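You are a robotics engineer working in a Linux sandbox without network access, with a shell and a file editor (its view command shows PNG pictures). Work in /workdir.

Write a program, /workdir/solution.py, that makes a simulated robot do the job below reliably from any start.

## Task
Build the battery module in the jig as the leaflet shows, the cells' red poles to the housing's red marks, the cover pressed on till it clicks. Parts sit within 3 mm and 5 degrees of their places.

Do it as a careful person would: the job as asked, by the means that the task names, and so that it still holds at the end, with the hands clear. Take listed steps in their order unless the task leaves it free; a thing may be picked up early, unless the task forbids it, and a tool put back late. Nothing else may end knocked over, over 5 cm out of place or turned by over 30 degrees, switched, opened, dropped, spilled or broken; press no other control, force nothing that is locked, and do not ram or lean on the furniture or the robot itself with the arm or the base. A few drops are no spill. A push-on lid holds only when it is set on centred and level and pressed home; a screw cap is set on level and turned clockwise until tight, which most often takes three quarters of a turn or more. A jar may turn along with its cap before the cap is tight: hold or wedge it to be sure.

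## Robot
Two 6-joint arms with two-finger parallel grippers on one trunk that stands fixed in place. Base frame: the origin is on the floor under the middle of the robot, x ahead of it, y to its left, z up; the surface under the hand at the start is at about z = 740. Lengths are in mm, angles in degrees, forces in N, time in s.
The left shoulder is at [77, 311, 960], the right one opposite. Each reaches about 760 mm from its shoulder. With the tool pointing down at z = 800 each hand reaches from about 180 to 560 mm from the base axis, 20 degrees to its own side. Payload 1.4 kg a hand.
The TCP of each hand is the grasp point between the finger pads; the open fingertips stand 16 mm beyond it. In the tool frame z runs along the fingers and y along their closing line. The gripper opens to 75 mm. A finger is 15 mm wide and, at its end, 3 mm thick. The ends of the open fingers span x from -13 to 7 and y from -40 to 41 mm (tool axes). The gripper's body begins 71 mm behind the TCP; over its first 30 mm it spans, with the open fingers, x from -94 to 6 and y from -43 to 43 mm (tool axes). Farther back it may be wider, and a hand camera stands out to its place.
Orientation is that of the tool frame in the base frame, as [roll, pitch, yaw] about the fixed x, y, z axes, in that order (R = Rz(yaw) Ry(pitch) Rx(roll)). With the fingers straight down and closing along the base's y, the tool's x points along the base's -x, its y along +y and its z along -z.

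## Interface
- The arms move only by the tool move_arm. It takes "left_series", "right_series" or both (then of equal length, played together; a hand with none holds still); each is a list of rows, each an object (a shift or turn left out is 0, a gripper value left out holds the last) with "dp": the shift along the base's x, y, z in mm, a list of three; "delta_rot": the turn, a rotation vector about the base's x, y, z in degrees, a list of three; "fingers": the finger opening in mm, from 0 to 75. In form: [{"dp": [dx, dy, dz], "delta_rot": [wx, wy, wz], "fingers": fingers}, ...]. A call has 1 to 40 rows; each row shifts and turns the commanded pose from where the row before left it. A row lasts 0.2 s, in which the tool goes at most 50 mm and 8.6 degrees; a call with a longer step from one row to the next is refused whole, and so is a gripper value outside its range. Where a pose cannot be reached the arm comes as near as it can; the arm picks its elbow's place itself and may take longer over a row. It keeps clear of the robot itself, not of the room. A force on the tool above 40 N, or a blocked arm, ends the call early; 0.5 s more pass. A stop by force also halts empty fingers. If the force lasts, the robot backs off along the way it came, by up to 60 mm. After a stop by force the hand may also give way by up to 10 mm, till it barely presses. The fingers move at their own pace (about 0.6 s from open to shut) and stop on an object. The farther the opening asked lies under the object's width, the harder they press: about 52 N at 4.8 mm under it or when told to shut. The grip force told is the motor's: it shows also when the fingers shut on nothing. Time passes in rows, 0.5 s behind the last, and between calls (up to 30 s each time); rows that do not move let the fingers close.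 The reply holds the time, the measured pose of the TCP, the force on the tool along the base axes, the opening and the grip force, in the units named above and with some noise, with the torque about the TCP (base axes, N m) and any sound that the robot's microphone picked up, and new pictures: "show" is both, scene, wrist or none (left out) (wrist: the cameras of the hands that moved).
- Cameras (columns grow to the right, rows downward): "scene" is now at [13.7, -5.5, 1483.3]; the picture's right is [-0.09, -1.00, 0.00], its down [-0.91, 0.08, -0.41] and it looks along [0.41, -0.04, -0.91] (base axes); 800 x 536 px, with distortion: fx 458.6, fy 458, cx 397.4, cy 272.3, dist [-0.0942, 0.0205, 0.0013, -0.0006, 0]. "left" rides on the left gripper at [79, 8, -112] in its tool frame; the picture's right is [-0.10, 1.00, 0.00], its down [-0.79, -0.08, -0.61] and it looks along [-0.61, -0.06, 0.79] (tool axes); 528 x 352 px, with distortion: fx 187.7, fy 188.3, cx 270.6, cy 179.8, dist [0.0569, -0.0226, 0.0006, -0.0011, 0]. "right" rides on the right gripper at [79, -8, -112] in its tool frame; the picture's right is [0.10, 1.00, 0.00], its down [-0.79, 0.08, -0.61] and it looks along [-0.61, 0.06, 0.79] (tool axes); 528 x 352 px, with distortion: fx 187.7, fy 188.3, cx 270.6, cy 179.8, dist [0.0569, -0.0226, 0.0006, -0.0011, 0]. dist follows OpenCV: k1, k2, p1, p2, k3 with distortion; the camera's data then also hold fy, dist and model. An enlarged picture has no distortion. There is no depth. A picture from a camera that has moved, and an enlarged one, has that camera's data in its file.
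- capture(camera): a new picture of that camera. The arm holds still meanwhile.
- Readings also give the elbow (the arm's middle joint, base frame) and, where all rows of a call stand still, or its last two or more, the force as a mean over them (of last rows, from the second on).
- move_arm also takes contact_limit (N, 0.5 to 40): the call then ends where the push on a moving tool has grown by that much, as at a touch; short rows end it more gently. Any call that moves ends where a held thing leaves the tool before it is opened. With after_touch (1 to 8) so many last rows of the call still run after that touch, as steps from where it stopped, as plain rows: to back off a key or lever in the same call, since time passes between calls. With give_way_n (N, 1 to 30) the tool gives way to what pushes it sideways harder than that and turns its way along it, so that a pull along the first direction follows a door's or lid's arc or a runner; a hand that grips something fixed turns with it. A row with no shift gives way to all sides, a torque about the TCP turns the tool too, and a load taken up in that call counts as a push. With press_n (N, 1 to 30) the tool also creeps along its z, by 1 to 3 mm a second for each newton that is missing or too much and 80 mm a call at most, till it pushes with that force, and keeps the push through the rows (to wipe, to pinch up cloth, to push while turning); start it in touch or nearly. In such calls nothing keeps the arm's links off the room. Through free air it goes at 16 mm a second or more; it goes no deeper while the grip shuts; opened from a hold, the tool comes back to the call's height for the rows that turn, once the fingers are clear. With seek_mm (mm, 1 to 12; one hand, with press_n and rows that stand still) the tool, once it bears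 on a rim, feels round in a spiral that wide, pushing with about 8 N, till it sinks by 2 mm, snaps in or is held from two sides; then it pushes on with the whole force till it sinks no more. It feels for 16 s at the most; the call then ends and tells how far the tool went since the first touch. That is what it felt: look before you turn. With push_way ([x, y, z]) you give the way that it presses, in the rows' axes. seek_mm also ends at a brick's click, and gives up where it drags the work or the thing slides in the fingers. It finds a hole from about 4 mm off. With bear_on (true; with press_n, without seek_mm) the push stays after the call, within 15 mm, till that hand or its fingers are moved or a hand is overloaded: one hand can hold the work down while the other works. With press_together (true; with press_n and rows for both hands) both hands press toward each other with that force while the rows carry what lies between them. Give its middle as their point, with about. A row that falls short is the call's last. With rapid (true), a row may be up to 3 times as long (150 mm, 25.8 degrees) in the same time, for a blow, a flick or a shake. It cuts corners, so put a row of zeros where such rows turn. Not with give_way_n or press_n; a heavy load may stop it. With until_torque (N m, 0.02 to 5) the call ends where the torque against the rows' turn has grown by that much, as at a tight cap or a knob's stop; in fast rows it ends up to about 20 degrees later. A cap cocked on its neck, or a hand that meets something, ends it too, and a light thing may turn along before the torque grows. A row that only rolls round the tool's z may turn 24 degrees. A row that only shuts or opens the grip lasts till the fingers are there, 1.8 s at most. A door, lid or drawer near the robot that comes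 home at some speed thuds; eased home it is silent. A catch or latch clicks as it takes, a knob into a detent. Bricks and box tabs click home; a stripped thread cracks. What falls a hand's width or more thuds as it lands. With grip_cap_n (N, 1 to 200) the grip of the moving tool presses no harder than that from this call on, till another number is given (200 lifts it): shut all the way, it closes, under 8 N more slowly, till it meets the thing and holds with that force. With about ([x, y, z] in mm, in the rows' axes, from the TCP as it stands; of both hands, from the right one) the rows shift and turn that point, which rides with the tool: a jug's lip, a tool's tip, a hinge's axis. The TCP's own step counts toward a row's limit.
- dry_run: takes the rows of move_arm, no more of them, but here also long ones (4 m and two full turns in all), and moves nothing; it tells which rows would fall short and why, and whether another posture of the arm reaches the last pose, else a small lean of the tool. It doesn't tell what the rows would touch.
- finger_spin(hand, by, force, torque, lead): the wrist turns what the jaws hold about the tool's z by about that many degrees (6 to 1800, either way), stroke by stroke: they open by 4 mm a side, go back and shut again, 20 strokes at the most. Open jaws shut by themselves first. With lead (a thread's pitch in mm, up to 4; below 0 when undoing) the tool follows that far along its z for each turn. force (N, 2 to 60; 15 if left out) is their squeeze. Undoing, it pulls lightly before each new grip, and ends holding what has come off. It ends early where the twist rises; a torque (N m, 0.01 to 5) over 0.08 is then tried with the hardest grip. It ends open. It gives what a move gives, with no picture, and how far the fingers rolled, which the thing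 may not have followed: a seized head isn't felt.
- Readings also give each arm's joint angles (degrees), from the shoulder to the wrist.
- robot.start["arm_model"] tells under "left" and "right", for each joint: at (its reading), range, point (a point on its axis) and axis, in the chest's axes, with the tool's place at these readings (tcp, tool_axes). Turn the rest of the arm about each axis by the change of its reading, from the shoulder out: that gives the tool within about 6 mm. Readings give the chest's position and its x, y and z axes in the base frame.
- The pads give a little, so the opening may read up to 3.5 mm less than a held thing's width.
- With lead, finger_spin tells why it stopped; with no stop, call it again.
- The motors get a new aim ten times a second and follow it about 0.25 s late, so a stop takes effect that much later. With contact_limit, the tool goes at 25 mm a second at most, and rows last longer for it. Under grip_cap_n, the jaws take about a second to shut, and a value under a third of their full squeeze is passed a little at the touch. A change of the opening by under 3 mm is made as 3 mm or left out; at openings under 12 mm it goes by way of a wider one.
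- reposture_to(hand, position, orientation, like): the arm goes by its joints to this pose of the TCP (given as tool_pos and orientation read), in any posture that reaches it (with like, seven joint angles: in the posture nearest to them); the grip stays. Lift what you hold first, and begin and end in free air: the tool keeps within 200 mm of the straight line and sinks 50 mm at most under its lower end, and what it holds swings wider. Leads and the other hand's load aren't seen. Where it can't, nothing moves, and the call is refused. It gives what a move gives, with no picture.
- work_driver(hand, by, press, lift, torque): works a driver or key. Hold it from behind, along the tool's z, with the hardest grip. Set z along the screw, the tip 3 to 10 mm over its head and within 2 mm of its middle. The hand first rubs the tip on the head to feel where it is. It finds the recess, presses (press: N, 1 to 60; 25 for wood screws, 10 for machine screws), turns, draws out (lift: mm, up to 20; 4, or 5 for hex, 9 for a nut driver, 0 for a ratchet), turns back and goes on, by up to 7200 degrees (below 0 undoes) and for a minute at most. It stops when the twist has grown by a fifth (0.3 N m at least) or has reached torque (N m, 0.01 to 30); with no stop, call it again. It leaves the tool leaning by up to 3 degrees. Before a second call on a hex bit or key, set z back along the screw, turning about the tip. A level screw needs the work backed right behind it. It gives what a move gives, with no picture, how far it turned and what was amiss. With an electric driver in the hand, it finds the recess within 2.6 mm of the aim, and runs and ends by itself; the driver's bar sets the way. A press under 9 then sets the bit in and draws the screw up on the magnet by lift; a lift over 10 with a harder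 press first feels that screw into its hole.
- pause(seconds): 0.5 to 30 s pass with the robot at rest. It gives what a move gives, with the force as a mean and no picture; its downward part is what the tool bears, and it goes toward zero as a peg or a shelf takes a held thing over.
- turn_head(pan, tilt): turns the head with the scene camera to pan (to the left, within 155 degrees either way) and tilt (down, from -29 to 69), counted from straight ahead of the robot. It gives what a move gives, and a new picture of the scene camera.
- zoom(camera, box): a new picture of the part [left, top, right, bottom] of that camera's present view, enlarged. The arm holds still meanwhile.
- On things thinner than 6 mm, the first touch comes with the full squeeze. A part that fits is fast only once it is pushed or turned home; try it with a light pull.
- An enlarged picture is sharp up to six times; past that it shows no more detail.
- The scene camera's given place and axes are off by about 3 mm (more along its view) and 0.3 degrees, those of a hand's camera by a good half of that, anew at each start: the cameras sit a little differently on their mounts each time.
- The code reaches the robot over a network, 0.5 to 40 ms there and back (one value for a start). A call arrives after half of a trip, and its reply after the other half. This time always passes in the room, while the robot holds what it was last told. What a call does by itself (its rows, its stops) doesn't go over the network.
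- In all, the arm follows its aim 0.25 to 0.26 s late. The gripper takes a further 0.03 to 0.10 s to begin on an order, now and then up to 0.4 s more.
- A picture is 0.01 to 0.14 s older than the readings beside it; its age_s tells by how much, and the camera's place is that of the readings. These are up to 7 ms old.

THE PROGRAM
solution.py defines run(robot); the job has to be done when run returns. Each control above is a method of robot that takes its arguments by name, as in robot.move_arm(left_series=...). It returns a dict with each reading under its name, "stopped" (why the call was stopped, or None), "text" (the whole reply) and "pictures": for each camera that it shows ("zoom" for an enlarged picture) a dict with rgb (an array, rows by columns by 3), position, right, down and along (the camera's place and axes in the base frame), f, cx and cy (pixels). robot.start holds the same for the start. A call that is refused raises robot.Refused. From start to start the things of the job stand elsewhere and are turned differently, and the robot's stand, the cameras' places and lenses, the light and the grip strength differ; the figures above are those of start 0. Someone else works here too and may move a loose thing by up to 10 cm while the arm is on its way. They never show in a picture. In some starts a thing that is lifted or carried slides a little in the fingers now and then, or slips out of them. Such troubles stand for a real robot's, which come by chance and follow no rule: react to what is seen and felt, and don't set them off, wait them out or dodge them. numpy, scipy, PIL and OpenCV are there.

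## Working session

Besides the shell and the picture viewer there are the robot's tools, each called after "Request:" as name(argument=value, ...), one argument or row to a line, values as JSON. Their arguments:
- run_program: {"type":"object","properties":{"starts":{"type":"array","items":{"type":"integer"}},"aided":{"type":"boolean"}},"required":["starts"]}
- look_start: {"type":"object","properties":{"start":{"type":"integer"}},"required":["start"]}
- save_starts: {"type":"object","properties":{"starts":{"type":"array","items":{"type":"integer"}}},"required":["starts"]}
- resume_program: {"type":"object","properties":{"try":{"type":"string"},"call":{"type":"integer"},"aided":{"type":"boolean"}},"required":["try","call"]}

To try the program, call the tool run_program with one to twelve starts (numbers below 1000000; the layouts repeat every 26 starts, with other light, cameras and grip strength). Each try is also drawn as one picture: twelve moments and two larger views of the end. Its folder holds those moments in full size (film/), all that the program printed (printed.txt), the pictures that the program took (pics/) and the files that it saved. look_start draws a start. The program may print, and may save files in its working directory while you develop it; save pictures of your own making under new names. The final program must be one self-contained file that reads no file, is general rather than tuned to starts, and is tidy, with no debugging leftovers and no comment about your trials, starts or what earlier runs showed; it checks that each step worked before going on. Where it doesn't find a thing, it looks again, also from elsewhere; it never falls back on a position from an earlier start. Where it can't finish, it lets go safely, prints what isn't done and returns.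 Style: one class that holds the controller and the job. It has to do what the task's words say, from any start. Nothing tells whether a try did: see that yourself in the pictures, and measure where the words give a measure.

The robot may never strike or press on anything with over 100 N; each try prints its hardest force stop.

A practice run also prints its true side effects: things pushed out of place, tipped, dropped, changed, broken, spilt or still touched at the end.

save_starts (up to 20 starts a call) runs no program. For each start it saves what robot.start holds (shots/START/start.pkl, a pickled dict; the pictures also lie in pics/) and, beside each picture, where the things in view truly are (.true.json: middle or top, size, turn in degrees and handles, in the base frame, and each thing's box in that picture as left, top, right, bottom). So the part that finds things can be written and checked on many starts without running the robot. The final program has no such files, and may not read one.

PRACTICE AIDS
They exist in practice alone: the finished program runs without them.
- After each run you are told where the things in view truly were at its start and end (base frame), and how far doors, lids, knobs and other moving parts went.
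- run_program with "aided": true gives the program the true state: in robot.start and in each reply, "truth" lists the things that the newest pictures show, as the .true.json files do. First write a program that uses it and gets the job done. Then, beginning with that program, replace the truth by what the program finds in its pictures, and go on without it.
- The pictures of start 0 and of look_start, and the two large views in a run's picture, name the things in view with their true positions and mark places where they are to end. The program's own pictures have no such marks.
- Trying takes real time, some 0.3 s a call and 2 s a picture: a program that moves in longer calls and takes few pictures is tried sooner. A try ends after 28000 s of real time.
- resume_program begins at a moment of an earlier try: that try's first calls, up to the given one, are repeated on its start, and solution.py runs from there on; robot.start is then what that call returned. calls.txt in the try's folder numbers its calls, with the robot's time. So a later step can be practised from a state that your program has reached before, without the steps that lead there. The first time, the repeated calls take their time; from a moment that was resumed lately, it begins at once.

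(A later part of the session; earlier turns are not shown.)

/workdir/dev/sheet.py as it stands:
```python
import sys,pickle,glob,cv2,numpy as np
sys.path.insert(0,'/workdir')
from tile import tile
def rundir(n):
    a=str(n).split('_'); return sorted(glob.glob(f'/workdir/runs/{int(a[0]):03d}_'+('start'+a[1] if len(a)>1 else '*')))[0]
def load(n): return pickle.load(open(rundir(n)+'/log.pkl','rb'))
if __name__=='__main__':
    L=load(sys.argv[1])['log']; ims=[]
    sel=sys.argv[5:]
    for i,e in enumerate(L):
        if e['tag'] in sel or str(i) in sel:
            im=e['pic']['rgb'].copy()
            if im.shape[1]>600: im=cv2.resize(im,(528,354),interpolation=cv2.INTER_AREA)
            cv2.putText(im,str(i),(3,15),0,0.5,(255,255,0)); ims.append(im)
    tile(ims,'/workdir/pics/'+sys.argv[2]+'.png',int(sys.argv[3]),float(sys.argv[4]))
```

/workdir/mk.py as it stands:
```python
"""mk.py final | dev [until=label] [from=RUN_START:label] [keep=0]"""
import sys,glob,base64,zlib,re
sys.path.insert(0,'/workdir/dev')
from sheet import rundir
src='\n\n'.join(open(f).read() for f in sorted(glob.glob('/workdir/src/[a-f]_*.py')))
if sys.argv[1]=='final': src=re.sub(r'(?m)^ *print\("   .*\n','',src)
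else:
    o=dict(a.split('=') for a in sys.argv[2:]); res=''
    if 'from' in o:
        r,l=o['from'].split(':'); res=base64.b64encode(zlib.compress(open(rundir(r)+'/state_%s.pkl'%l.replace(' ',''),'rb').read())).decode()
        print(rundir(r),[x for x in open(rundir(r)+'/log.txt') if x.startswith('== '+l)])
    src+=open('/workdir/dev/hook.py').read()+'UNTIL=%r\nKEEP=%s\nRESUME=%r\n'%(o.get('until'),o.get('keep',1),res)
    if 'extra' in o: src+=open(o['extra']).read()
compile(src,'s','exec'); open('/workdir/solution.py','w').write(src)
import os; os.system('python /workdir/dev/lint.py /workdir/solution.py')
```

```bash
cd /workdir && cat src/c_vision.py
```

```text
# ------------------------------------------------------------------ fitting models to pictures

AMBIENT, LIGHT = 0.62, np.array([-0.18, 0.0, 0.36])


def vivid(rgb):
    """Colours with their hue stressed over their brightness, which shade changes."""
    return 2 * rgb - rgb.mean(-1, keepdims=True)


def view_of(picture, camera, distance):
    """An enlarged (undistorted) picture of things at some distance, with the body that stands for its camera."""
    rgb = cv2.GaussianBlur(picture["rgb"].astype(np.float32), (0, 0), 0.8)
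    mat = widened(~widened(~colour_mask(rgb, "green"), 3), 25) | (camera.name == "scene")
    return Record(rgb=rgb, vivid=vivid(rgb), mat=mat, camera=camera, f=picture["f"], scale=picture["f"] / distance,
                  centre=np.array([picture["cx"], picture["cy"]]) - 0.5, size=np.array(rgb.shape[1::-1]), slopes={})


def camera_pose(picture):
    pose = np.eye(4)
    axes = np.array([picture["right"], picture["down"], picture["along"]], float).T
    pose[:3, :3] = Rotation.from_matrix(axes).as_matrix()
    pose[:3, 3] = picture["position"]
    return pose


def to_camera(view, body):
    return inverse(world(view.camera)) @ world(body)


def project(view, points):
    return view.f * points[..., :2] / np.maximum(points[..., 2:], 1.0) + view.centre


def rays_through(view, pixels):
    return np.c_[(pixels - view.centre) / view.f, np.ones(len(pixels))]


def hit_solid(part, origin, rays):
    """Where rays enter a solid (inf where they miss it), and the surface's normal there."""
    slope = rays @ part.planes[:, :3].T + 1e-12
    crossing = -(part.planes[:, :3] @ origin + part.planes[:, 3]) / slope
    entries = np.where(slope < 0, crossing, -np.inf)
    enter, leave = entries.max(1), np.where(slope > 0, crossing, np.inf).min(1)
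    normal = part.planes[entries.argmax(1), :3]
    for x, y, radius in part.holes:
        start, flat = origin[:2] - (x, y), rays[:, :2]
        a, b = (flat ** 2).sum(1) + 1e-12, flat @ start
        root = np.sqrt(np.maximum(b * b - a * (start @ start - radius ** 2), 0))
        inside = np.abs(enter * a + b) < root
        enter = np.where(inside, (root - b) / a, enter)
        normal[inside] = -UP
    return np.where((enter < leave) & (enter > 0), enter, np.inf), normal


def render(view, scene, pixels):
    """The depth and the colour that the models give at these pixels; nan where it isn't known."""
    rays = rays_through(view, pixels)
    camera = world(view.camera)
    depth = np.full(len(rays), np.inf)
    on_mat = (unit(rays) @ camera[2, :3] < -0.2) & view.mat.T[tuple(np.clip(pixels, 0, view.size - 1).astype(int).T)]
    colour = np.where(on_mat[:, None], MAT, np.nan)
    u, v = pixels.T.copy()
    for body in scene:
        pose = to_camera(view, body)
        corners = project(view, apply(pose, body.model.points))
        low = np.minimum.reduceat(corners, body.model.first)
        high = np.maximum.reduceat(corners, body.model.first)
        origin, light = inverse(pose)[:3, 3], LIGHT @ world(body)[:3, :3]
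        for k in np.flatnonzero((high > 0).all(1) & (low < view.size).all(1)):
            near = np.flatnonzero((u > low[k, 0]) & (u < high[k, 0]) & (v > low[k, 1]) & (v < high[k, 1]))
            if len(near):
                part = body.model.solids[k]
                distance, normal = hit_solid(part, origin, rays[near] @ pose[:3, :3])
                front = distance < depth[near]
                depth[near[front]] = distance[front]
                colour[near[front]] = np.outer(np.maximum(AMBIENT + normal[front] @ light, 0.5), part.colour)
    return depth, colour


def edge_points(view, body, spacing):
    """Points spaced along a body's outlines and sharp creases: places, directions, edges, and which are outlines."""
    model, pose = body.model, to_camera(view, body)
    ends = model.points[model.edges]
    facing = np.einsum("nij,nj->ni", model.sides, inverse(pose)[:3, 3] - ends[:, 0]) > 0
    sharp = (model.sides[:, 0] * model.sides[:, 1]).sum(1) < 0.35
    pixels = project(view, apply(pose, ends))
    shown = (pixels.max(1) > 0).all(1) & (pixels.min(1) < view.size).all(1)
    chosen = np.flatnonzero(shown & ((facing.sum(1) == 1) | (facing.all(1) & sharp)))
    length = np.minimum(np.linalg.norm(pixels[chosen, 1] - pixels[chosen, 0], axis=1), 1500)
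    reach = np.r_[0, np.cumsum(np.minimum(length, np.sqrt(60 * length)))]
    marks = np.arange(spacing / 2, reach[-1], spacing)
    index = np.searchsorted(reach, marks) - 1
    share = 0.06 + 0.88 * (marks - reach[index]) / (reach[index + 1] - reach[index])
    edge = chosen[index]
    along = ends[edge, 1] - ends[edge, 0]
    return ends[edge, 0] + share[:, None] * along, unit(along), edge, ~facing[edge].all(1)


def sample_edges(view, bodies, scene, spacing=5.0):
    """The edge points of these bodies that ought to show, each with the colour step expected across it."""
    found = [edge_points(view, body, spacing) for body in bodies]
    local, along, edge, outline = (np.concatenate(column) for column in zip(*found))
    owner = np.repeat(np.arange(len(bodies)), [len(f[0]) for f in found])
    points = place_samples(view, bodies, owner, local)
    pixel = project(view, points)
    tangent = unit(project(view, place_samples(view, bodies, owner, local + 0.1 * along)) - pixel)
    normal = tangent[:, ::-1] * (1, -1)
    keep = np.flatnonzero((pixel > 4).all(1) & (pixel < view.size - 5).all(1) & (points[:, 2] > 20))
    probes = pixel[keep, None] + np.array([-2.0, -0.2, 0.2, 2.0])[:, None] * normal[keep, None]
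    depth, colour = render(view, scene, probes.reshape(-1, 2))
    depth, colour = depth.reshape(-1, 4), vivid(colour).reshape(-1, 4, 3)
    own, wide = colour[:, 2] - colour[:, 1], colour[:, 3] - colour[:, 0]
    contrast = np.linalg.norm(wide, axis=1)
    good = ((depth[:, 1:3].max(1) > points[keep, 2] - 0.4) & (contrast > 14)
            & (np.linalg.norm(own - wide, axis=1) < 0.55 * contrast))
    keep = keep[good]
    _, group, count = np.unique(owner[keep] * 100000 + edge[keep], return_inverse=True, return_counts=True)
    noise = np.hypot(0.35, 0.1 * view.f / points[keep, 2])
    clear = np.flatnonzero(outline[keep] & (contrast[good] > 45))
    clear = clear[np.unique(pixel[keep[clear]] // 4, axis=0, return_index=True)[1]]
    return Record(view=view, bodies=bodies, owner=owner[keep], local=local[keep], edge=edge[keep], pixel=pixel[keep],
                  normal=normal[keep], step=wide[good], noise=noise, clear=clear,
                  weight=np.minimum(1, 4 / count[group]) * np.minimum(1, contrast[good] / 60))


def place_samples(view, bodies, owner, local):
    poses = np.array([to_camera(view, body) for body in bodies])[owner]
    return np.einsum("nij,nj->ni", poses[:, :3, :3], local) + poses[:, :3, 3]


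def match_edges(samples, reach):
    """Looks across each edge point for the three likeliest colour steps; sets their offsets in pixels."""
    samples.offsets = np.full((len(samples.pixel), 3), np.inf)
    if not len(samples.pixel):
        return
    steps = np.arange(-int(reach) - 2, int(reach) + 3)
    line = samples.pixel[:, None] + steps[:, None] * samples.normal[:, None]
    aside = samples.normal[:, None, ::-1] * (1, -1)
    profile = np.mean([cv2.remap(samples.view.vivid, (line + k * aside).astype(np.float32), None, cv2.INTER_LINEAR,
                                 borderMode=cv2.BORDER_REPLICATE) for k in (-1.2, 0, 1.2)], axis=0)
    slope = (profile[:, 2:] - profile[:, :-2]) / 2
    rise = np.einsum("nkc,nc->nk", slope, unit(samples.step))
    before, here, after = rise[:, :-2], rise[:, 1:-1], rise[:, 2:]
    least = np.maximum(1.5, 0.04 * np.linalg.norm(samples.step, axis=1))[:, None]
    peak = (here > before) & (here >= after) & (here > least) & (here > 0.7 * np.linalg.norm(slope[:, 1:-1], axis=2))
    strength = np.where(peak, here, 0)
    peak &= strength > 0.45 * strength.max(1, keepdims=True)
    offset = steps[2:-2] + 0.5 * (after - before) / np.maximum(2 * here - before - after, 1e-6)
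    samples.offsets = np.take_along_axis(np.where(peak, offset, np.inf), np.argsort(-strength, axis=1)[:, :3], 1)


def colour_slopes(view, scale, margin):
    """The directions in which the colour changes, in the picture made smaller by scale, with a blank margin."""
    if (scale, margin) not in view.slopes:
        small = cv2.resize(view.vivid, None, fx=1 / scale, fy=1 / scale, interpolation=cv2.INTER_AREA)
        small = cv2.GaussianBlur(small, (0, 0), 0.7)
        slope = np.concatenate([np.gradient(small, axis=1), np.gradient(small, axis=0)], axis=2)
        slope /= np.sqrt((slope ** 2).sum(2, keepdims=True) + 64)
        view.slopes[scale, margin] = np.pad(slope, ((margin, margin), (margin, margin), (0, 0)))
    return view.slopes[scale, margin]


def best_shift(samples, reach, turns=(0,)):
    """Slides and turns all edge points over the picture; gives the best score and where they then lie."""
    if len(samples.pixel) < 10:
        return 0.0, samples.pixel
    extent = np.ptp(samples.pixel, axis=0).max()
    scale = max(1, round(min(reach / 12, extent / 45)))
    span = int(reach / scale) + 1
    margin = span + 30
    slope = colour_slopes(samples.view, scale, margin)
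    some = slice(None, None, len(samples.pixel) // 300 + 1)
    weight = np.minimum(1, np.linalg.norm(samples.step[some], axis=1) / 60)
    middle, best = samples.pixel.mean(0), (0.0, samples.pixel)
    for turn in turns:
        spin = at(yaw=turn)[:2, :2].T
        pixel = (samples.pixel - middle) @ spin + middle
        wanted = (samples.normal[some] @ spin)[:, :, None] * unit(samples.step[some])[:, None]
        corner = np.round((pixel[some] + 0.5) / scale - 0.5).astype(int) + margin - span
        corner = np.clip(corner, 0, np.array(slope.shape[1::-1]) - 2 * span - 1)
        score = np.zeros((2 * span + 1, 2 * span + 1), np.float32)
        for (u, v), want, share in zip(corner, wanted.reshape(-1, 6).astype(np.float32), weight / weight.sum()):
            score += share * np.maximum(slope[v:v + 2 * span + 1, u:u + 2 * span + 1] @ want, 0) ** 3
        if score.max() > best[0]:
            v, u = np.unravel_index(score.argmax(), score.shape)
            best = (float(score.max()), pixel + (np.array([u, v]) - span) * scale)
    return best


def misfit(samples):
    """Each edge point in the camera's frame, and how far off the nearest matched step lies, in pixels."""
    points = place_samples(samples.view, samples.bodies, samples.owner, samples.local)
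    gaps = samples.offsets - ((project(samples.view, points) - samples.pixel) * samples.normal).sum(1)[:, None]
    return points, np.clip(gaps[np.arange(len(gaps)), np.abs(gaps).argmin(1)], -1e4, 1e4)


def sensitivity(samples, points, bodies):
    """How the edge points move across their edges when each body is shifted or turned in its own frame."""
    view = samples.view
    pull = np.c_[samples.normal, -(samples.normal * points[:, :2]).sum(1) / points[:, 2]] * view.f / points[:, 2:]
    columns = []
    for body in bodies:
        sign = np.array([int(rides_on(b, body)) - int(rides_on(view.camera, body)) for b in samples.bodies])
        pose = to_camera(view, body)
        way = pull @ pose[:3, :3] * sign[samples.owner, None]
        columns += [way, np.radians(np.cross(apply(inverse(pose), points), way))]
    return np.hstack(columns)


def loose(body, shift, turn, mean=None):
    """Marks a body's pose as unknown: it lies about this far from mean (1 value, or 3 along the parent's axes)."""
    spread = np.r_[np.broadcast_to(shift, 3), np.broadcast_to(turn, 3)]
    scaled = np.kron(np.eye(2), body.pose[:3, :3]) / spread[:, None]
    return Record(body=body, mean=body.pose.copy() if mean is None else mean, firmness=scaled.T @ scaled)


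def adjust(sample_sets, unknowns, slacks):
    """Robust Gauss-Newton steps on the unknown poses; a slack is the misfit in pixels still taken in."""
    for slack in slacks:
        matrix, vector = np.zeros((6 * len(unknowns),) * 2), np.zeros(6 * len(unknowns))
        for k, unknown in enumerate(unknowns):
            own = slice(6 * k, 6 * k + 6)
            matrix[own, own] = unknown.firmness
            vector[own] = unknown.firmness @ twist_of(inverse(unknown.body.pose) @ unknown.mean)
        for samples in sample_sets:
            points, gap = misfit(samples)
            rows = sensitivity(samples, points, [u.body for u in unknowns])
            noise = np.hypot(samples.noise, slack / 3)
            weight = samples.weight * np.maximum(0, 1 - (gap / (3.5 * noise)) ** 2) ** 2 / noise ** 2
            matrix += rows.T @ (rows * weight[:, None])
            vector += rows.T @ (gap * weight)
        covariance = np.linalg.inv(matrix)
        for k, (unknown, step) in enumerate(zip(unknowns, (covariance @ vector).reshape(-1, 6))):
            unknown.body.pose = unknown.body.pose @ pose_of(step[:3], step[3:])
            unknown.covariance = covariance[6 * k:6 * k + 6, 6 * k:6 * k + 6]


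def snap(view, bodies, scene, unknowns, reach, turns=(0,)):
    """Coarse fit: moves the unknown poses so that the bodies lie where they match the picture best."""
    samples = sample_edges(view, bodies, scene)
    score, pixel = best_shift(samples, reach, turns)
    samples.offsets = ((pixel - samples.pixel) * samples.normal).sum(1)[:, None]
    samples.weight = samples.weight * (reach / 3) ** 2
    adjust([samples], unknowns, [3 * reach] * 3)
    return score


def refine(views, bodies, scene, unknowns, reaches=(12, 6, 3)):
    """Fine fit. Notes on each body, for each view, how many of its edge points ought to show and how many did."""
    for reach in reaches:
        sample_sets = [sample_edges(view, bodies, scene) for view in views]
        for samples in sample_sets:
            match_edges(samples, reach)
        adjust(sample_sets, unknowns, reach * np.array([1.2, 0.8, 0.5, 0.35]))
    counts = []
    for samples in sample_sets:
        found = samples.clear[(np.abs(misfit(samples)[1]) < 4 * samples.noise)[samples.clear]]
        counts.append([np.bincount(samples.owner[chosen], minlength=len(bodies)) for chosen in (samples.clear, found)])
    for body, count in zip(bodies, np.transpose(counts)):
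        body.shown, body.found = count
    return sample_sets


def support(bodies, view=slice(None)):
    """The share of the bodies' edge points that the last fine fit found; a handful of points count for little."""
    return sum(body.found[view].sum() for body in bodies) / (4 + sum(body.shown[view].sum() for body in bodies))


def absent(bodies, least):
    """Whether a view of the last fine fit ought to show these bodies well, and shows less than this share."""
    return any(shown > 40 and support(bodies, k) < least for k, shown in enumerate(sum(body.shown for body in bodies)))


def refit(views, bodies, scene, unknowns, judged, options, reach):
    """A fine fit. Where the judged bodies then match poorly, the last unknown is searched for within reach mm
    of each of these other poses. A farther pose has to match clearly better."""
    start, sought = [unknown.body.pose for unknown in unknowns], unknowns[-1]

    def begin_at(poses, mean):
        for unknown, pose in zip(unknowns, poses):
            unknown.body.pose = pose
        sought.mean = mean

    def outcome(score):
        return score, [unknown.body.pose for unknown in unknowns], sought.mean

    refine(views, bodies, scene, unknowns, (12, 6, 4))
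    outcomes, guesses = [outcome(support(judged))], []
    if outcomes[0][0] < 0.75 and sum(body.shown[0] for body in judged) > 20:
        for option in options:
            begin_at(start[:-1] + [option], option)
            guesses.append(outcome(snap(views[0], judged, scene, [sought], reach * views[0].scale, (-4, 0, 4))))
    for _, poses, mean in sorted(guesses, key=lambda guess: -guess[0])[:3]:
        begin_at(poses, mean)
        refine(views, bodies, scene, unknowns, (20, 12, 6, 4) if reach > 10 else (12, 6, 4))
        far = np.linalg.norm(difference(sought.body.pose, start[-1])) / reach
        chance = 5 / (1 + sum(body.shown.sum() for body in judged))
        outcomes.append(outcome(support(judged) - chance - min(0.2, 0.04 + 0.06 * far)))
        if support(judged) > 0.75:
            break
    begin_at(*max(outcomes, key=lambda option: option[0])[1:])
    refine(views, bodies, scene, unknowns, (3,))


# ------------------------------------------------------------------ finding things on the bench

def colour_mask(rgb, name):
    """Where a picture has this kind of colour."""
    r, g, b = np.moveaxis(rgb, -1, 0)
    neutral = (r > 0.72 * g - 4) & (r < 1.35 * g + 4) & (b > 0.6 * g) & (b < 1.35 * g + 4)
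    return {"blue": (b > 1.5 * r + 10) & (b > 1.15 * g),
            "green": (g > 1.3 * r + 10) & (g > 1.1 * b),
            "red": (r > 1.5 * g + 10) & (r > 1.5 * b),
            "yellow": (r > 0.75 * g) & (g > 0.7 * r) & (g > 1.8 * b + 20),
            "pale": neutral & (g > 110),
            "slate": neutral & (g > 50) & (g < 115),
            "black": neutral & (g < 55)}[name]


def widened(mask, width):
    return cv2.dilate(mask.astype(np.uint8), np.ones((int(width) | 1,) * 2, np.uint8)) > 0


def levelled(view):
    """A view's picture, scaled so that the mat has its usual brightness."""
    mat = view.rgb[colour_mask(view.rgb, "green"), 1]
    return view.rgb * (130 / np.median(mat) if len(mat) else 1)


def seeds(view, things, limbs, colour, width):
    """Pixels amid patches of a colour, about width mm wide, that known things or the robot's limbs don't explain."""
    rgb, size = levelled(view)[::2, ::2], width * view.scale
    green = ~widened(~colour_mask(rgb, "green"), 3)
    if not green.any():
        return []
    mat = cv2.fillConvexPoly(np.zeros(green.shape, np.uint8), cv2.convexHull(np.argwhere(green)[:, ::-1]), 1)
    mask = colour_mask(rgb, colour) & ~widened(mat == 0, 5)
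    if colour in ("pale", "slate", "black"):
        mask &= ~widened(~widened(green, 62 * view.scale), 62 * view.scale)
    pixels, known, hidden = 2.0 * np.c_[columns, rows], np.zeros_like(mask), np.zeros_like(mask)
    known[rows, columns] = colour_mask(render(view, things, pixels)[1], colour)
    hidden[rows, columns] = np.isfinite(render(view, limbs, pixels)[0])
    mask &= ~widened(known, 3) & ~widened(hidden, 21)
    density = cv2.GaussianBlur(mask.astype(np.float32), (0, 0), size / 6)
    found = []
    while density.max() > 0.2 and len(found) < 16:
        row, column = np.unravel_index(density.argmax(), density.shape)
        found.append((2.0 * column, 2.0 * row))
        cv2.circle(density, (int(column), int(row)), int(0.4 * size) + 2, 0, -1)
    return found


def middle_of(body):
    points = body.model.points
    return apply(world(body), (points.min(0) + points.max(0)) / 2)


def corners_of(body):
    return apply(world(body), body.model.points)


def clearance(points, bodies, enough=15.0):
    """About how far these points keep from the bodies, up to enough."""
    gap = enough
    for body in bodies:
        local, corners = apply(inverse(world(body)), points), body.model.points
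        local = local[((local > corners.min(0) - gap) & (local < corners.max(0) + gap)).all(1)]
        if len(local):
            gap = min(gap, *((local @ part.planes[:, :3].T + part.planes[:, 3]).max(1).min()
                             for part in body.model.solids))
    return gap


def set_down(body, eye, height):
    """Slides a body along the line of sight from eye till it rests at this height."""
    sight = middle_of(body) - eye
    body.pose = at(*sight * (height - corners_of(body)[:, 2].min()) / sight[2]) @ body.pose


def settle(body, eye, bearers):
    """Slides a body along the line of sight from eye onto the first surface that would bear it."""
    for height in BENCH_Z + np.array([87, 15, 8, 0]):
        set_down(body, eye, height)
        footing = ring(*middle_of(body)[:2], 5, height - 4.5, 8)
        if clearance(footing, bearers) < 0:
            return


def point_at(view, pixel, height):
    """Where the line of sight through a pixel comes down to this height."""
    camera = world(view.camera)
    ray = camera[:3, :3] @ rays_through(view, np.array([pixel]))[0]
    return camera[:3, 3] + ray * (height - camera[2, 3]) / min(ray[2], -0.1)


def alike(seen, expected):
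    """Where colours are the same but for some light or shade."""
    ratio = np.log((seen + 20) / (expected + 20))
    light = ratio.mean(1)
    return (np.abs(light) < 0.45) & (np.linalg.norm(ratio - light[:, None], axis=1) < 0.3)


def resemblance(view, body, scene):
    """The share of a body's area that shows its colours, leaving out where its background would look the same.
    A separator, which is plain, counts for less amid an unknown pale area such as the leaflet."""
    corners = project(view, apply(to_camera(view, body), body.model.points))
    low, high = corners.min(0) - 4 * view.scale, corners.max(0) + 4 * view.scale
    grid = np.stack(np.meshgrid(*np.linspace(low, high, 50).T), axis=2).astype(np.float32)
    seen = cv2.remap(levelled(view), grid, None, cv2.INTER_NEAREST, borderValue=(np.nan,) * 3).reshape(-1, 3)
    (depth, colour), (far, behind) = (render(view, bodies, grid.reshape(-1, 2)) for bodies in ([body], scene))
    own, matches = (depth < far) & np.isfinite(colour[:, 0]), alike(seen, colour)
    hits = (own & matches & ~alike(seen, behind)).sum()
    paper = (colour_mask(seen, "pale") & np.isinf(far) & np.isinf(depth)).sum() / (1 + np.isinf(depth).sum())
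    return hits / (hits + (own & ~matches).sum() + 20) * np.clip(1.2 - 2 * paper * (body.name == "separator"), 0, 1)


def fit_near(view, name, spot, turns, scene, bearers):
    """The best fit of a thing that covers a spot in the picture, starting from each of the given orientations.
    A thick thing that has fallen over may also lie askew."""
    size = np.ptp(MODELS[name].points, axis=0)
    eye, reach = world(view.camera)[:3, 3], view.scale * (8 + 0.3 * size.max())
    tries = []
    for turn in turns:
        body = body_of(name, MODELS[name], turn)
        body.pose = at(*spot - middle_of(body)) @ body.pose
        set_down(body, eye, BENCH_Z + 16 * bool(bearers))
        tries.append((best_shift(sample_edges(view, [body], scene + [body]), reach)[0], body))
    best = [body for _, body in sorted(tries, key=lambda t: -t[0])[:4 + len(turns) // 24]]
    if size.min() > 5:
        best += [body_of(name, body.model, body.pose, askew=True) for body in best if not upright(body.pose)]
    for body in best:
        snap(view, [body], scene + [body], [loose(body, (50, 50, 0.1), (0.1, 0.1, 5))], reach, (-5, 0, 5))
        for reaches in ((16, 9), (6, 3)):
            settle(body, eye, bearers)
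            refine([view], [body], scene + [body], [resting(body, 9, 15)], reaches)
        body.score = support([body]) * resemblance(view, body, scene)
    return max(best, key=lambda body: body.score - 0.12 * body.askew)


def resting(body, shift, turn, height=0.1):
    """Marks as unknown the pose of a thing that rests on something: square on one of its faces, or askew."""
    if body.askew:
        return loose(body, (shift, shift, height), (0.4 * turn, 0.4 * turn, turn))
    axes, middle = np.r_[body.pose[:3, :3].T, -body.pose[:3, :3].T], body.pose[:3, 3]
    square = pose_of(middle, turn_between(axes[axes[:, 2].argmax()], UP)) @ at(*-middle) @ body.pose
    return loose(body, (shift, shift, height), (0.02, 0.02, turn), square)
```

```bash
cd /workdir && cat src/e_plan.py src/d_arm.py; cat n.sh; ./n.sh 44_93 'cell 3' zzz 'has|examine' | head -60
```

```text
# ------------------------------------------------------------------------------ the leaflet's steps

def grip_of(side, tips, yaw, tilt, width, leans=False):
    """A way to hold a part: the hand, the tool's pose in the part's frame, the width between the fingers,
    and whether the tool may lean over to reach it."""
    return Record(side=side, pose=tool_pose(tips, yaw, tilt) @ at(z=-FINGER_TIP), width=width, leans=leans)


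def centred(in_hand, grip):
    """A part's pose in the hand once the closing fingers have squared it up and centred it between them."""
    across = in_hand[:3, :3] @ grip.pose[:3, 1]
    touch = apply(in_hand @ grip.pose, (0, 0, FINGER_TIP - 5))
    return pose_of(touch * (1, 0, 1), turn_between(across, Y)) @ at(*-touch) @ in_hand


def kind_of(count, colour, patch, period=360, spare=16, top=None, pinches=()):
    """A kind of thing: how many there are, the colour and the width of the patch by which it is spotted,
    the turn after which it looks the same, how much wider the fingers open round it, and where to press on it.
    A pinch is the closing line, the width and the fingertips' place of the grips that shift it or stand it up."""
    grips, rests = [], {}
    for across, width, tips in pinches:
        turn = pose_of(turn=90 * np.cross(Y, across))
        for side, flip, tilt in product(SIDES, (0, 180), range(-180, 180, 15)):
            grips.append(grip_of(side, (0, 0, 0), flip, tilt, width, width < 5))
            grips[-1].pose = at(*tips) @ turn @ grips[-1].pose
        if across != Z:
            rests[across] = [pose_of(turn=np.multiply(across, angle)) for angle in (90, -90)]
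    return Record(count=count, colour=colour, patch=patch, period=period, spare=spare, top=top,
                  grips=grips, rests=sum(rests.values(), []))


X, Y, Z = (1, 0, 0), (0, 1, 0), (0, 0, 1)
KINDS = {
    "full jig": kind_of(1, "yellow", 25),
    "cell": kind_of(4, "blue", 40, spare=20, top=(0, 0, 71.8), pinches=[(Y, 22, (0, 0, 44)), (X, 54, (0, 0, 44))]),
    "tray": kind_of(1, "slate", 180, 180),
    "full rack": kind_of(1, "pale", 100, 180),
    "cover": kind_of(1, "pale", 80, spare=22, top=(4, 0, 74), pinches=[(Y, 46, (4, 0, 68))]),
    "frame": kind_of(1, "pale", 60, 180, spare=14, top=(0, 0, 2.9),
                     pinches=[(X, 56, (0, 0, 6)), (X, 3, (-26.5, 0, 5)), (X, 3, (26.5, 0, 5))]),
    "bar": kind_of(3, "red", 20, 180, top=(0, 0, 18), pinches=[(Y, 11, (0, 0, 10)), (Y, 41, (0, 0, 4))]),
    "red pillar": kind_of(1, "red", 18, 15, top=(0, 0, 33.6), pinches=[(Y, 13.6, (0, 0, 18))]),
    "black pillar": kind_of(1, "black", 18, 15, top=(0, 0, 33.6), pinches=[(Y, 13.6, (0, 0, 18))]),
    "board": kind_of(1, "pale", 18, top=(0, 12, 13.4), pinches=[(Y, 22, (0, 16, 8))]),
    "separator": kind_of(3, "pale", 40, 180, top=(0, 0, 57.8),
                         pinches=[(X, 53.6, (0, 0, 42)), (X, 53.6, (0, 0, 14)),
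                                  (Z, 57.8, (-14, 0, 29)), (Z, 57.8, (14, 0, 29))]),
}


def step_of(label, name, place, grips, gate, on=(), entry=((0, 0, 25),), release=10, slack=1.0,
            guided=None, drop=0, leeway=0):
    """A part's place in the jig's frame, and how it gets there. The close fit begins gate mm above the place.
    It fits onto the parts of the steps named in on. Entry lists way points, counted from the gate.
    The fingers let go by opening release mm wider than the part, and slack is how well it must be lined up.
    A part that jams under the height guided is let go and pressed home; one with a drop slides that far by itself.
    Leeway is how far above its place the part may come to bear."""
    return Record(label=label, name=name, place=place, grips=grips, gate=gate, on=on, entry=entry, release=release,
                  slack=slack, guided=guided or max(gate / 4, 3), drop=drop, leeway=leeway)


def cell_step(number, grip_y, tilt):
    y, turn = CELL_YS[number - 1], 0 if number % 2 else 180
    aside = {1: -7, 2: -5, 3: 0, 4: 7}[number]
    grip = grip_of("right", apply(at(yaw=turn), (0, grip_y, 57)), 90 + turn, tilt, 54)
    return step_of(f"cell {number}", "cell", at(0, y, 4, turn), [grip], 40, guided=27,
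                   entry=((-75, aside, 14), (-62, aside, 14), (-35, aside, 14), (0, 0.6 * aside, 14)))


def cells(*numbers):
    return [f"cell {number}" for number in numbers]


STEPS = [cell_step(1, 1.5, 36), cell_step(4, 5, 10), cell_step(2, 2.5, 26), cell_step(3, 2, 20)]
STEPS += [step_of(f"separator {k}", "separator", at(0, (2 - k) * PITCH, 16), [grip_of("left", (0, 0, 47), 0, 42, 3.6)],
                  60, cells(k, k + 1), release=5, slack=0.9, guided=24, drop=21) for k in (1, 2, 3)]
STEPS += [step_of("frame", "frame", at(z=76), [grip_of("right", (-26.5, 0, 5), 90, 15, 3, True)],
                  26, cells(1, 2, 3, 4)),
          step_of("board", "board", at(z=79), [grip_of("right", (2, 16, 6.5), 0, 32, 22)], 8, ["frame"], ((0, 0, 35),))]
STEPS += [step_of(f"bar {k}", "bar", at(x, (2 - k) * PITCH, 79), [grip_of("right", (2, 0, 9), 0, 30, 11)],
                  10, cells(k, k + 1), ((0, 0, 35),), release=3) for k, x in ((1, POLE_X), (3, POLE_X), (2, -POLE_X))]
STEPS += [step_of(name, name, at(-POLE_X, CELL_YS[k - 1], 79), [grip_of("right", (0, 2, 18), 90, tilt, 13.6)],
                  10, cells(k), ((0, 0, 35),)) for name, k, tilt in (("red pillar", 1, 36), ("black pillar", 4, 10))]
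STEPS += [step_of("cover", "cover", at(z=44), [grip_of("right", (7, 0, 67), 0, tilt, 46) for tilt in range(35, 71, 5)],
                  68, leeway=6)]
# ---------------------------------------------------------------------------- the arms' geometry

SHOULDER = np.array([60.0, -300.0, 960.0])  # of the right arm; the left arm is its mirror image
SHOULDER_OUT, UPPER_ARM, FOREARM, WRIST = 20.0, 264.0, 252.24, 74.0
WRIST_TO_TOOL = np.array([44.2, 0.0, 166.2])
FINGER_TIP = 15.0
SIDES = ("left", "right")
LEANS, LEAN_COST = sorted({*np.arange(0, 8, 0.5), *range(-30, 62, 2)}, key=abs), 0.15


def mirrored(side, pose):
    flip = np.diag([1.0, -1.0, 1.0, 1.0])
    return pose if side == "right" else flip @ pose @ flip


def joints_of(side, pose):
    """The joint angles that put the tool at a pose; the elbow's is zero when the arm is stretched."""
    pose = mirrored(side, pose)
    x, z = pose[:3, 0], pose[:3, 2]
    wrist = apply(pose, -WRIST_TO_TOOL) - SHOULDER
    out = unit(wrist * (1, 1, 0))
    pitch = np.arctan2(z @ out, z[2]) % (2 * np.pi)
    far, high = wrist @ out - SHOULDER_OUT - WRIST * np.sin(pitch), wrist[2] - WRIST * np.cos(pitch)
    stretch = (far ** 2 + high ** 2 - UPPER_ARM ** 2 - FOREARM ** 2) / (2 * UPPER_ARM * FOREARM)
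    elbow = np.arccos(np.clip(stretch, -1, 1))
    shoulder = np.arctan2(far, high) - np.arctan2(FOREARM * np.sin(elbow), UPPER_ARM + FOREARM * np.cos(elbow))
    unrolled = out * np.cos(pitch) - UP * np.sin(pitch)
    return np.degrees([np.arctan2(out[1], out[0]), shoulder, elbow, pitch - shoulder - elbow,
                       np.arcsin(z @ np.cross(UP, out)), np.arctan2(np.cross(unrolled, x) @ z, unrolled @ x)])


def links_at(side, joints):
    """The poses of the upper arm, the forearm, the wrist and the tool."""
    swing, shoulder, elbow, bend, aside, roll = joints
    end, links = at(*SHOULDER, swing) @ at(x=SHOULDER_OUT), []
    for angle, length in ((shoulder, UPPER_ARM), (elbow, FOREARM), (bend, WRIST)):
        links.append(end @ pose_of(turn=(0, angle, 0)))
        end = links[-1] @ at(z=length)
    links.append(end @ pose_of(turn=(-aside, 0, 0)) @ at(yaw=roll) @ at(*WRIST_TO_TOOL))
    return [mirrored(side, link) for link in links]


def tool_at(side, joints):
    return links_at(side, joints)[-1]


def likeness(a, b, width):
    return np.exp(-0.5 * ((a[..., None, :] - b) ** 2).sum(-1) / width ** 2)


def reading_error(arm, read):
    """The shift and the turn from a tool pose as read to the true one, going by what the pictures have shown."""
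    if not arm.sightings:
        return np.zeros(6)
    joints = joints_of(arm.side, read)
    postures, errors = (np.array(column) for column in zip(*arm.sightings))
    smooth, latest = likeness(np.array([joints, postures[-1]]), postures, 120) @ arm.weights
    return smooth + likeness(joints, postures[-1:], 30) * (errors[-1] - latest)


def note_sighting(arm):
    """Records where the tool was seen to be at the present readings."""
    joints = joints_of(arm.side, arm.read)
    others = [s for s in arm.sightings if np.linalg.norm(s[0] - joints) > 6]
    arm.sightings = others + [(joints, difference(arm.tool.pose, arm.read))]
    postures, errors = (np.array(column) for column in zip(*arm.sightings))
    arm.weights = np.linalg.solve(likeness(postures, postures, 120) + 0.03 * np.eye(len(postures)), errors)


def true_pose(arm, read):
    return moved(read, reading_error(arm, read))


def reading_for(arm, pose):
    """The pose that is read when the tool truly has this one."""
    read = pose
    for _ in range(3):
        read = moved(pose, -reading_error(arm, read))
    return read


def joints_at(arm, read):
    """The joint angles that go with a pose as read, but for the elbow's true one where that is nearer to its end."""
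    joints = joints_of(arm.side, read)
    joints[2] = min(joints[2], joints_of(arm.side, true_pose(arm, read))[2] + 4)
    return joints


def joint_margins(arm, read, ease=0):
    """How far each joint is from the ends of the range in which the arm moves well.
    Ease asks for that much more bend in the elbow, which makes for steadier steps."""
    low, high = np.array([-70, -60, 18 + ease, -71, -80, -113]), np.array([85, 100, 145, 99, 80, 113])
    joints = joints_at(arm, read)
    return np.minimum(joints - low, high - joints)


def reach_margin(arm, pose):
    return joint_margins(arm, reading_for(arm, pose)).min()


def outward(arm, pose):
    return unit((pose[:3, 3] - mirrored(arm.side, at(*SHOULDER))[:3, 3]) * (1, 1, 0))


def foot_of(arm):
    """The held part's underside or else the fingertips, in the tool's frame."""
    return arm.held.pose[:3, 3] if arm.held else FINGER_TIP * UP


def leaned(arm, read, ease=0):
    """A pose as read, leaned about the tool's foot as little as the arm needs to reach it."""
    axis, pivot = np.cross(outward(arm, read), UP), at(*foot_of(arm))
    least, best = np.inf, read
    for angle in LEANS:
        if LEAN_COST * abs(angle) > least:
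            break
        option = moved(read @ pivot, np.r_[0, 0, 0, angle * axis]) @ inverse(pivot)
        cost = LEAN_COST * abs(angle) - np.minimum(joint_margins(arm, option, ease), 0)[1:4].sum()
        if cost < least:
            least, best = cost, option
    return best


def within_reach(arm, pose, ease=0):
    """The same for a true pose."""
    option = true_pose(arm, leaned(arm, reading_for(arm, pose), ease))
    return at(*apply(pose, foot_of(arm)) - apply(option, foot_of(arm))) @ option


def aim_for(arm, pose):
    return leaned(arm, reading_for(arm, within_reach(arm, pose)))


def unhurried(arm, start, end):
    """Splits a row up where the arm is nearly stretched, since the hand sways there if the elbow turns fast."""
    elbows = [joints_at(arm, read)[2] for read in (start, end)]
    return between(start, end, int(np.ptp(elbows) / (0.3 + max(min(elbows), 15) ** 2 / 600)) + 1)


def between(start, end, count):
    """So many evenly spaced poses from start, which is left out, to end."""
    step = difference(end, start)
    return [moved(start, step * (k + 1) / count) for k in range(count)]


def line(start, end, pace):
    """Poses from start to end, at most pace mm or 7 degrees apart."""
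    step = difference(end, start)
    return between(start, end, int(max(np.linalg.norm(step[:3]) / pace, np.linalg.norm(step[3:]) / 7)) + 1)


def rows_through(poses):
    steps = [difference(goal, pose) for pose, goal in zip(poses, poses[1:])]
    return [{"dp": step[:3].tolist(), "delta_rot": step[3:].tolist()} for step in steps]


def raised(pose, height):
    return at(z=height) @ pose


def surface_points(name, spacing=5.0):
    """Points along all edges of a model."""
    ends = MODELS[name].points[MODELS[name].edges]
    return np.vstack([np.linspace(a, b, int(np.linalg.norm(b - a) / spacing) + 2) for a, b in ends])


FINGER_POINTS, PALM_POINTS = surface_points("finger +"), surface_points("palm", 15.0)


def finger_points(opening):
    finger = FINGER_POINTS + (0, opening / 2, 0)
    return np.vstack([finger, finger * (1, -1, 1)])
#!/bin/bash
# n.sh RUN from to [grep -v] : one line per look+action, without bystanders' supports
W=300 ./m.sh "$1" "$2" "$3" "$4" | sed -E 's/ [a-z]+:[0-9.]+\/[0-9]+( [a-z]+:[0-9.]+\/[0-9]+)* ([a-z]+\*?:[0-9.]+\/[0-9]+ \|)/ \2/' | python3 -c "
import sys,re
out=''
for l in sys.stdin:
    l=l.strip()
    def small(m):
        v=[float(x) for x in m[2].split()]
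        return '' if max(map(abs,v))<${TH:-1.6} else m[1]+'['+' '.join('%d'%round(x) for x in v)+'] '
    l=re.sub(r'(tool|part)\[([^\]]*)\] ?',small,l).replace('| ','')
    out+=(' ' if re.match('(lower|approach|bring|placed)',l) else '\n')+re.sub(r'^(l|a|b)(ower|pproach|ring) ',r'\1',l)
print(re.sub(r' over \S+','',out))"

== cell 3 call 630 t 1371
#167 choose [610 57.8 752.4 41.7 99.1 108 ] NO GRIP
cell 3: the cell is out of reach
#168 stock 37 pictures
#169 choose [609.1 57.6 752.5 42.3 98.6 107.2] NO GRIP
cell 3: the cell is out of reach
#170 d20 fram:82/64 |
#171 d20 cell:91/53 tool[-3 3 1 1 1 0] 
#172 stock 54 pictures
#173 choose [609 57.6 752.5 42.3 98.6 107.2] NO GRIP
cell 3: the cell is out of reach
#174 d20 fram:79/64 |
#175 d20 cell:88/55 |
#176 stock 56 pictures
#177 choose [652.1 108.9 763.7 93.1 -31.2 -35 ] NO GRIP
#178 d21 cell:45/143 tool[0 2 7 0 1 -1] 
#179 d12 cell:45/143 tool[0 2 7 0 1 -1] 
#180 d5 cell:43/130 tool[2 5 9 1 -1 0] 
#181 d23 UNSEEN |
#182 d14 UNSEEN |
#183 d5 UNSEEN |
cell 3: the left hand's camera shows nothing to go by
#184 d20 fram:77/60 |
#185 d20 cell:92/58 |
#186 stock 57 pictures
MISSING cell
cell 3: no cell is in sight
#187 d20 fram:78/47 |
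#188 d20 cell:89/53 |
#189 stock 58 pictures
MISSING cell
cell 3: no cell is in sight
Not done: cell 3, separator 1, separator 2, separator 3, frame, board, bar 1, bar 3, bar 2, red pillar, black pillar, cover
real 2380.2904059886932
```

```bash
cd /workdir && python mk.py final && wc -l solution.py && grep -n 'print(' solution.py && cp solution.py final_v2.py && ls runs/044_start93 runs/044_start93/pics | head -30; for d in runs/*; do case $d in runs/044_start93|runs/044_start95|runs/041_start85) ;; *) rm -rf $d/pics;; esac; done; du -sh runs; df -h /workdir | tail -1
```

```text
1816 solution.py
1785:                print(f"{step.label}: {setback}")
1802:                print(f"withdrawing: {setback}")
1808:                print("Not done:", ", ".join(later.label for later in STEPS[k:]))
1811:            print("The module is built and its cover has clicked.")
runs/044_start93:
calls.txt
film
film.png
log.txt
moves.pkl
pics
printed.txt
solution.py
state_cell1.pkl
state_cell2.pkl
state_cell3.pkl
state_cell4.pkl
v

runs/044_start93/pics:
000_left.json
000_left.png
000_right.json
000_right.png
000_scene.json
000_scene.png
003_scene.json
003_scene.png
004_zoom.json
004_zoom.png
005_zoom.json
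005_zoom.png
007_zoom.json
007_zoom.png
12G	runs
/dev/vda        252G   14G   68G  17% /
```

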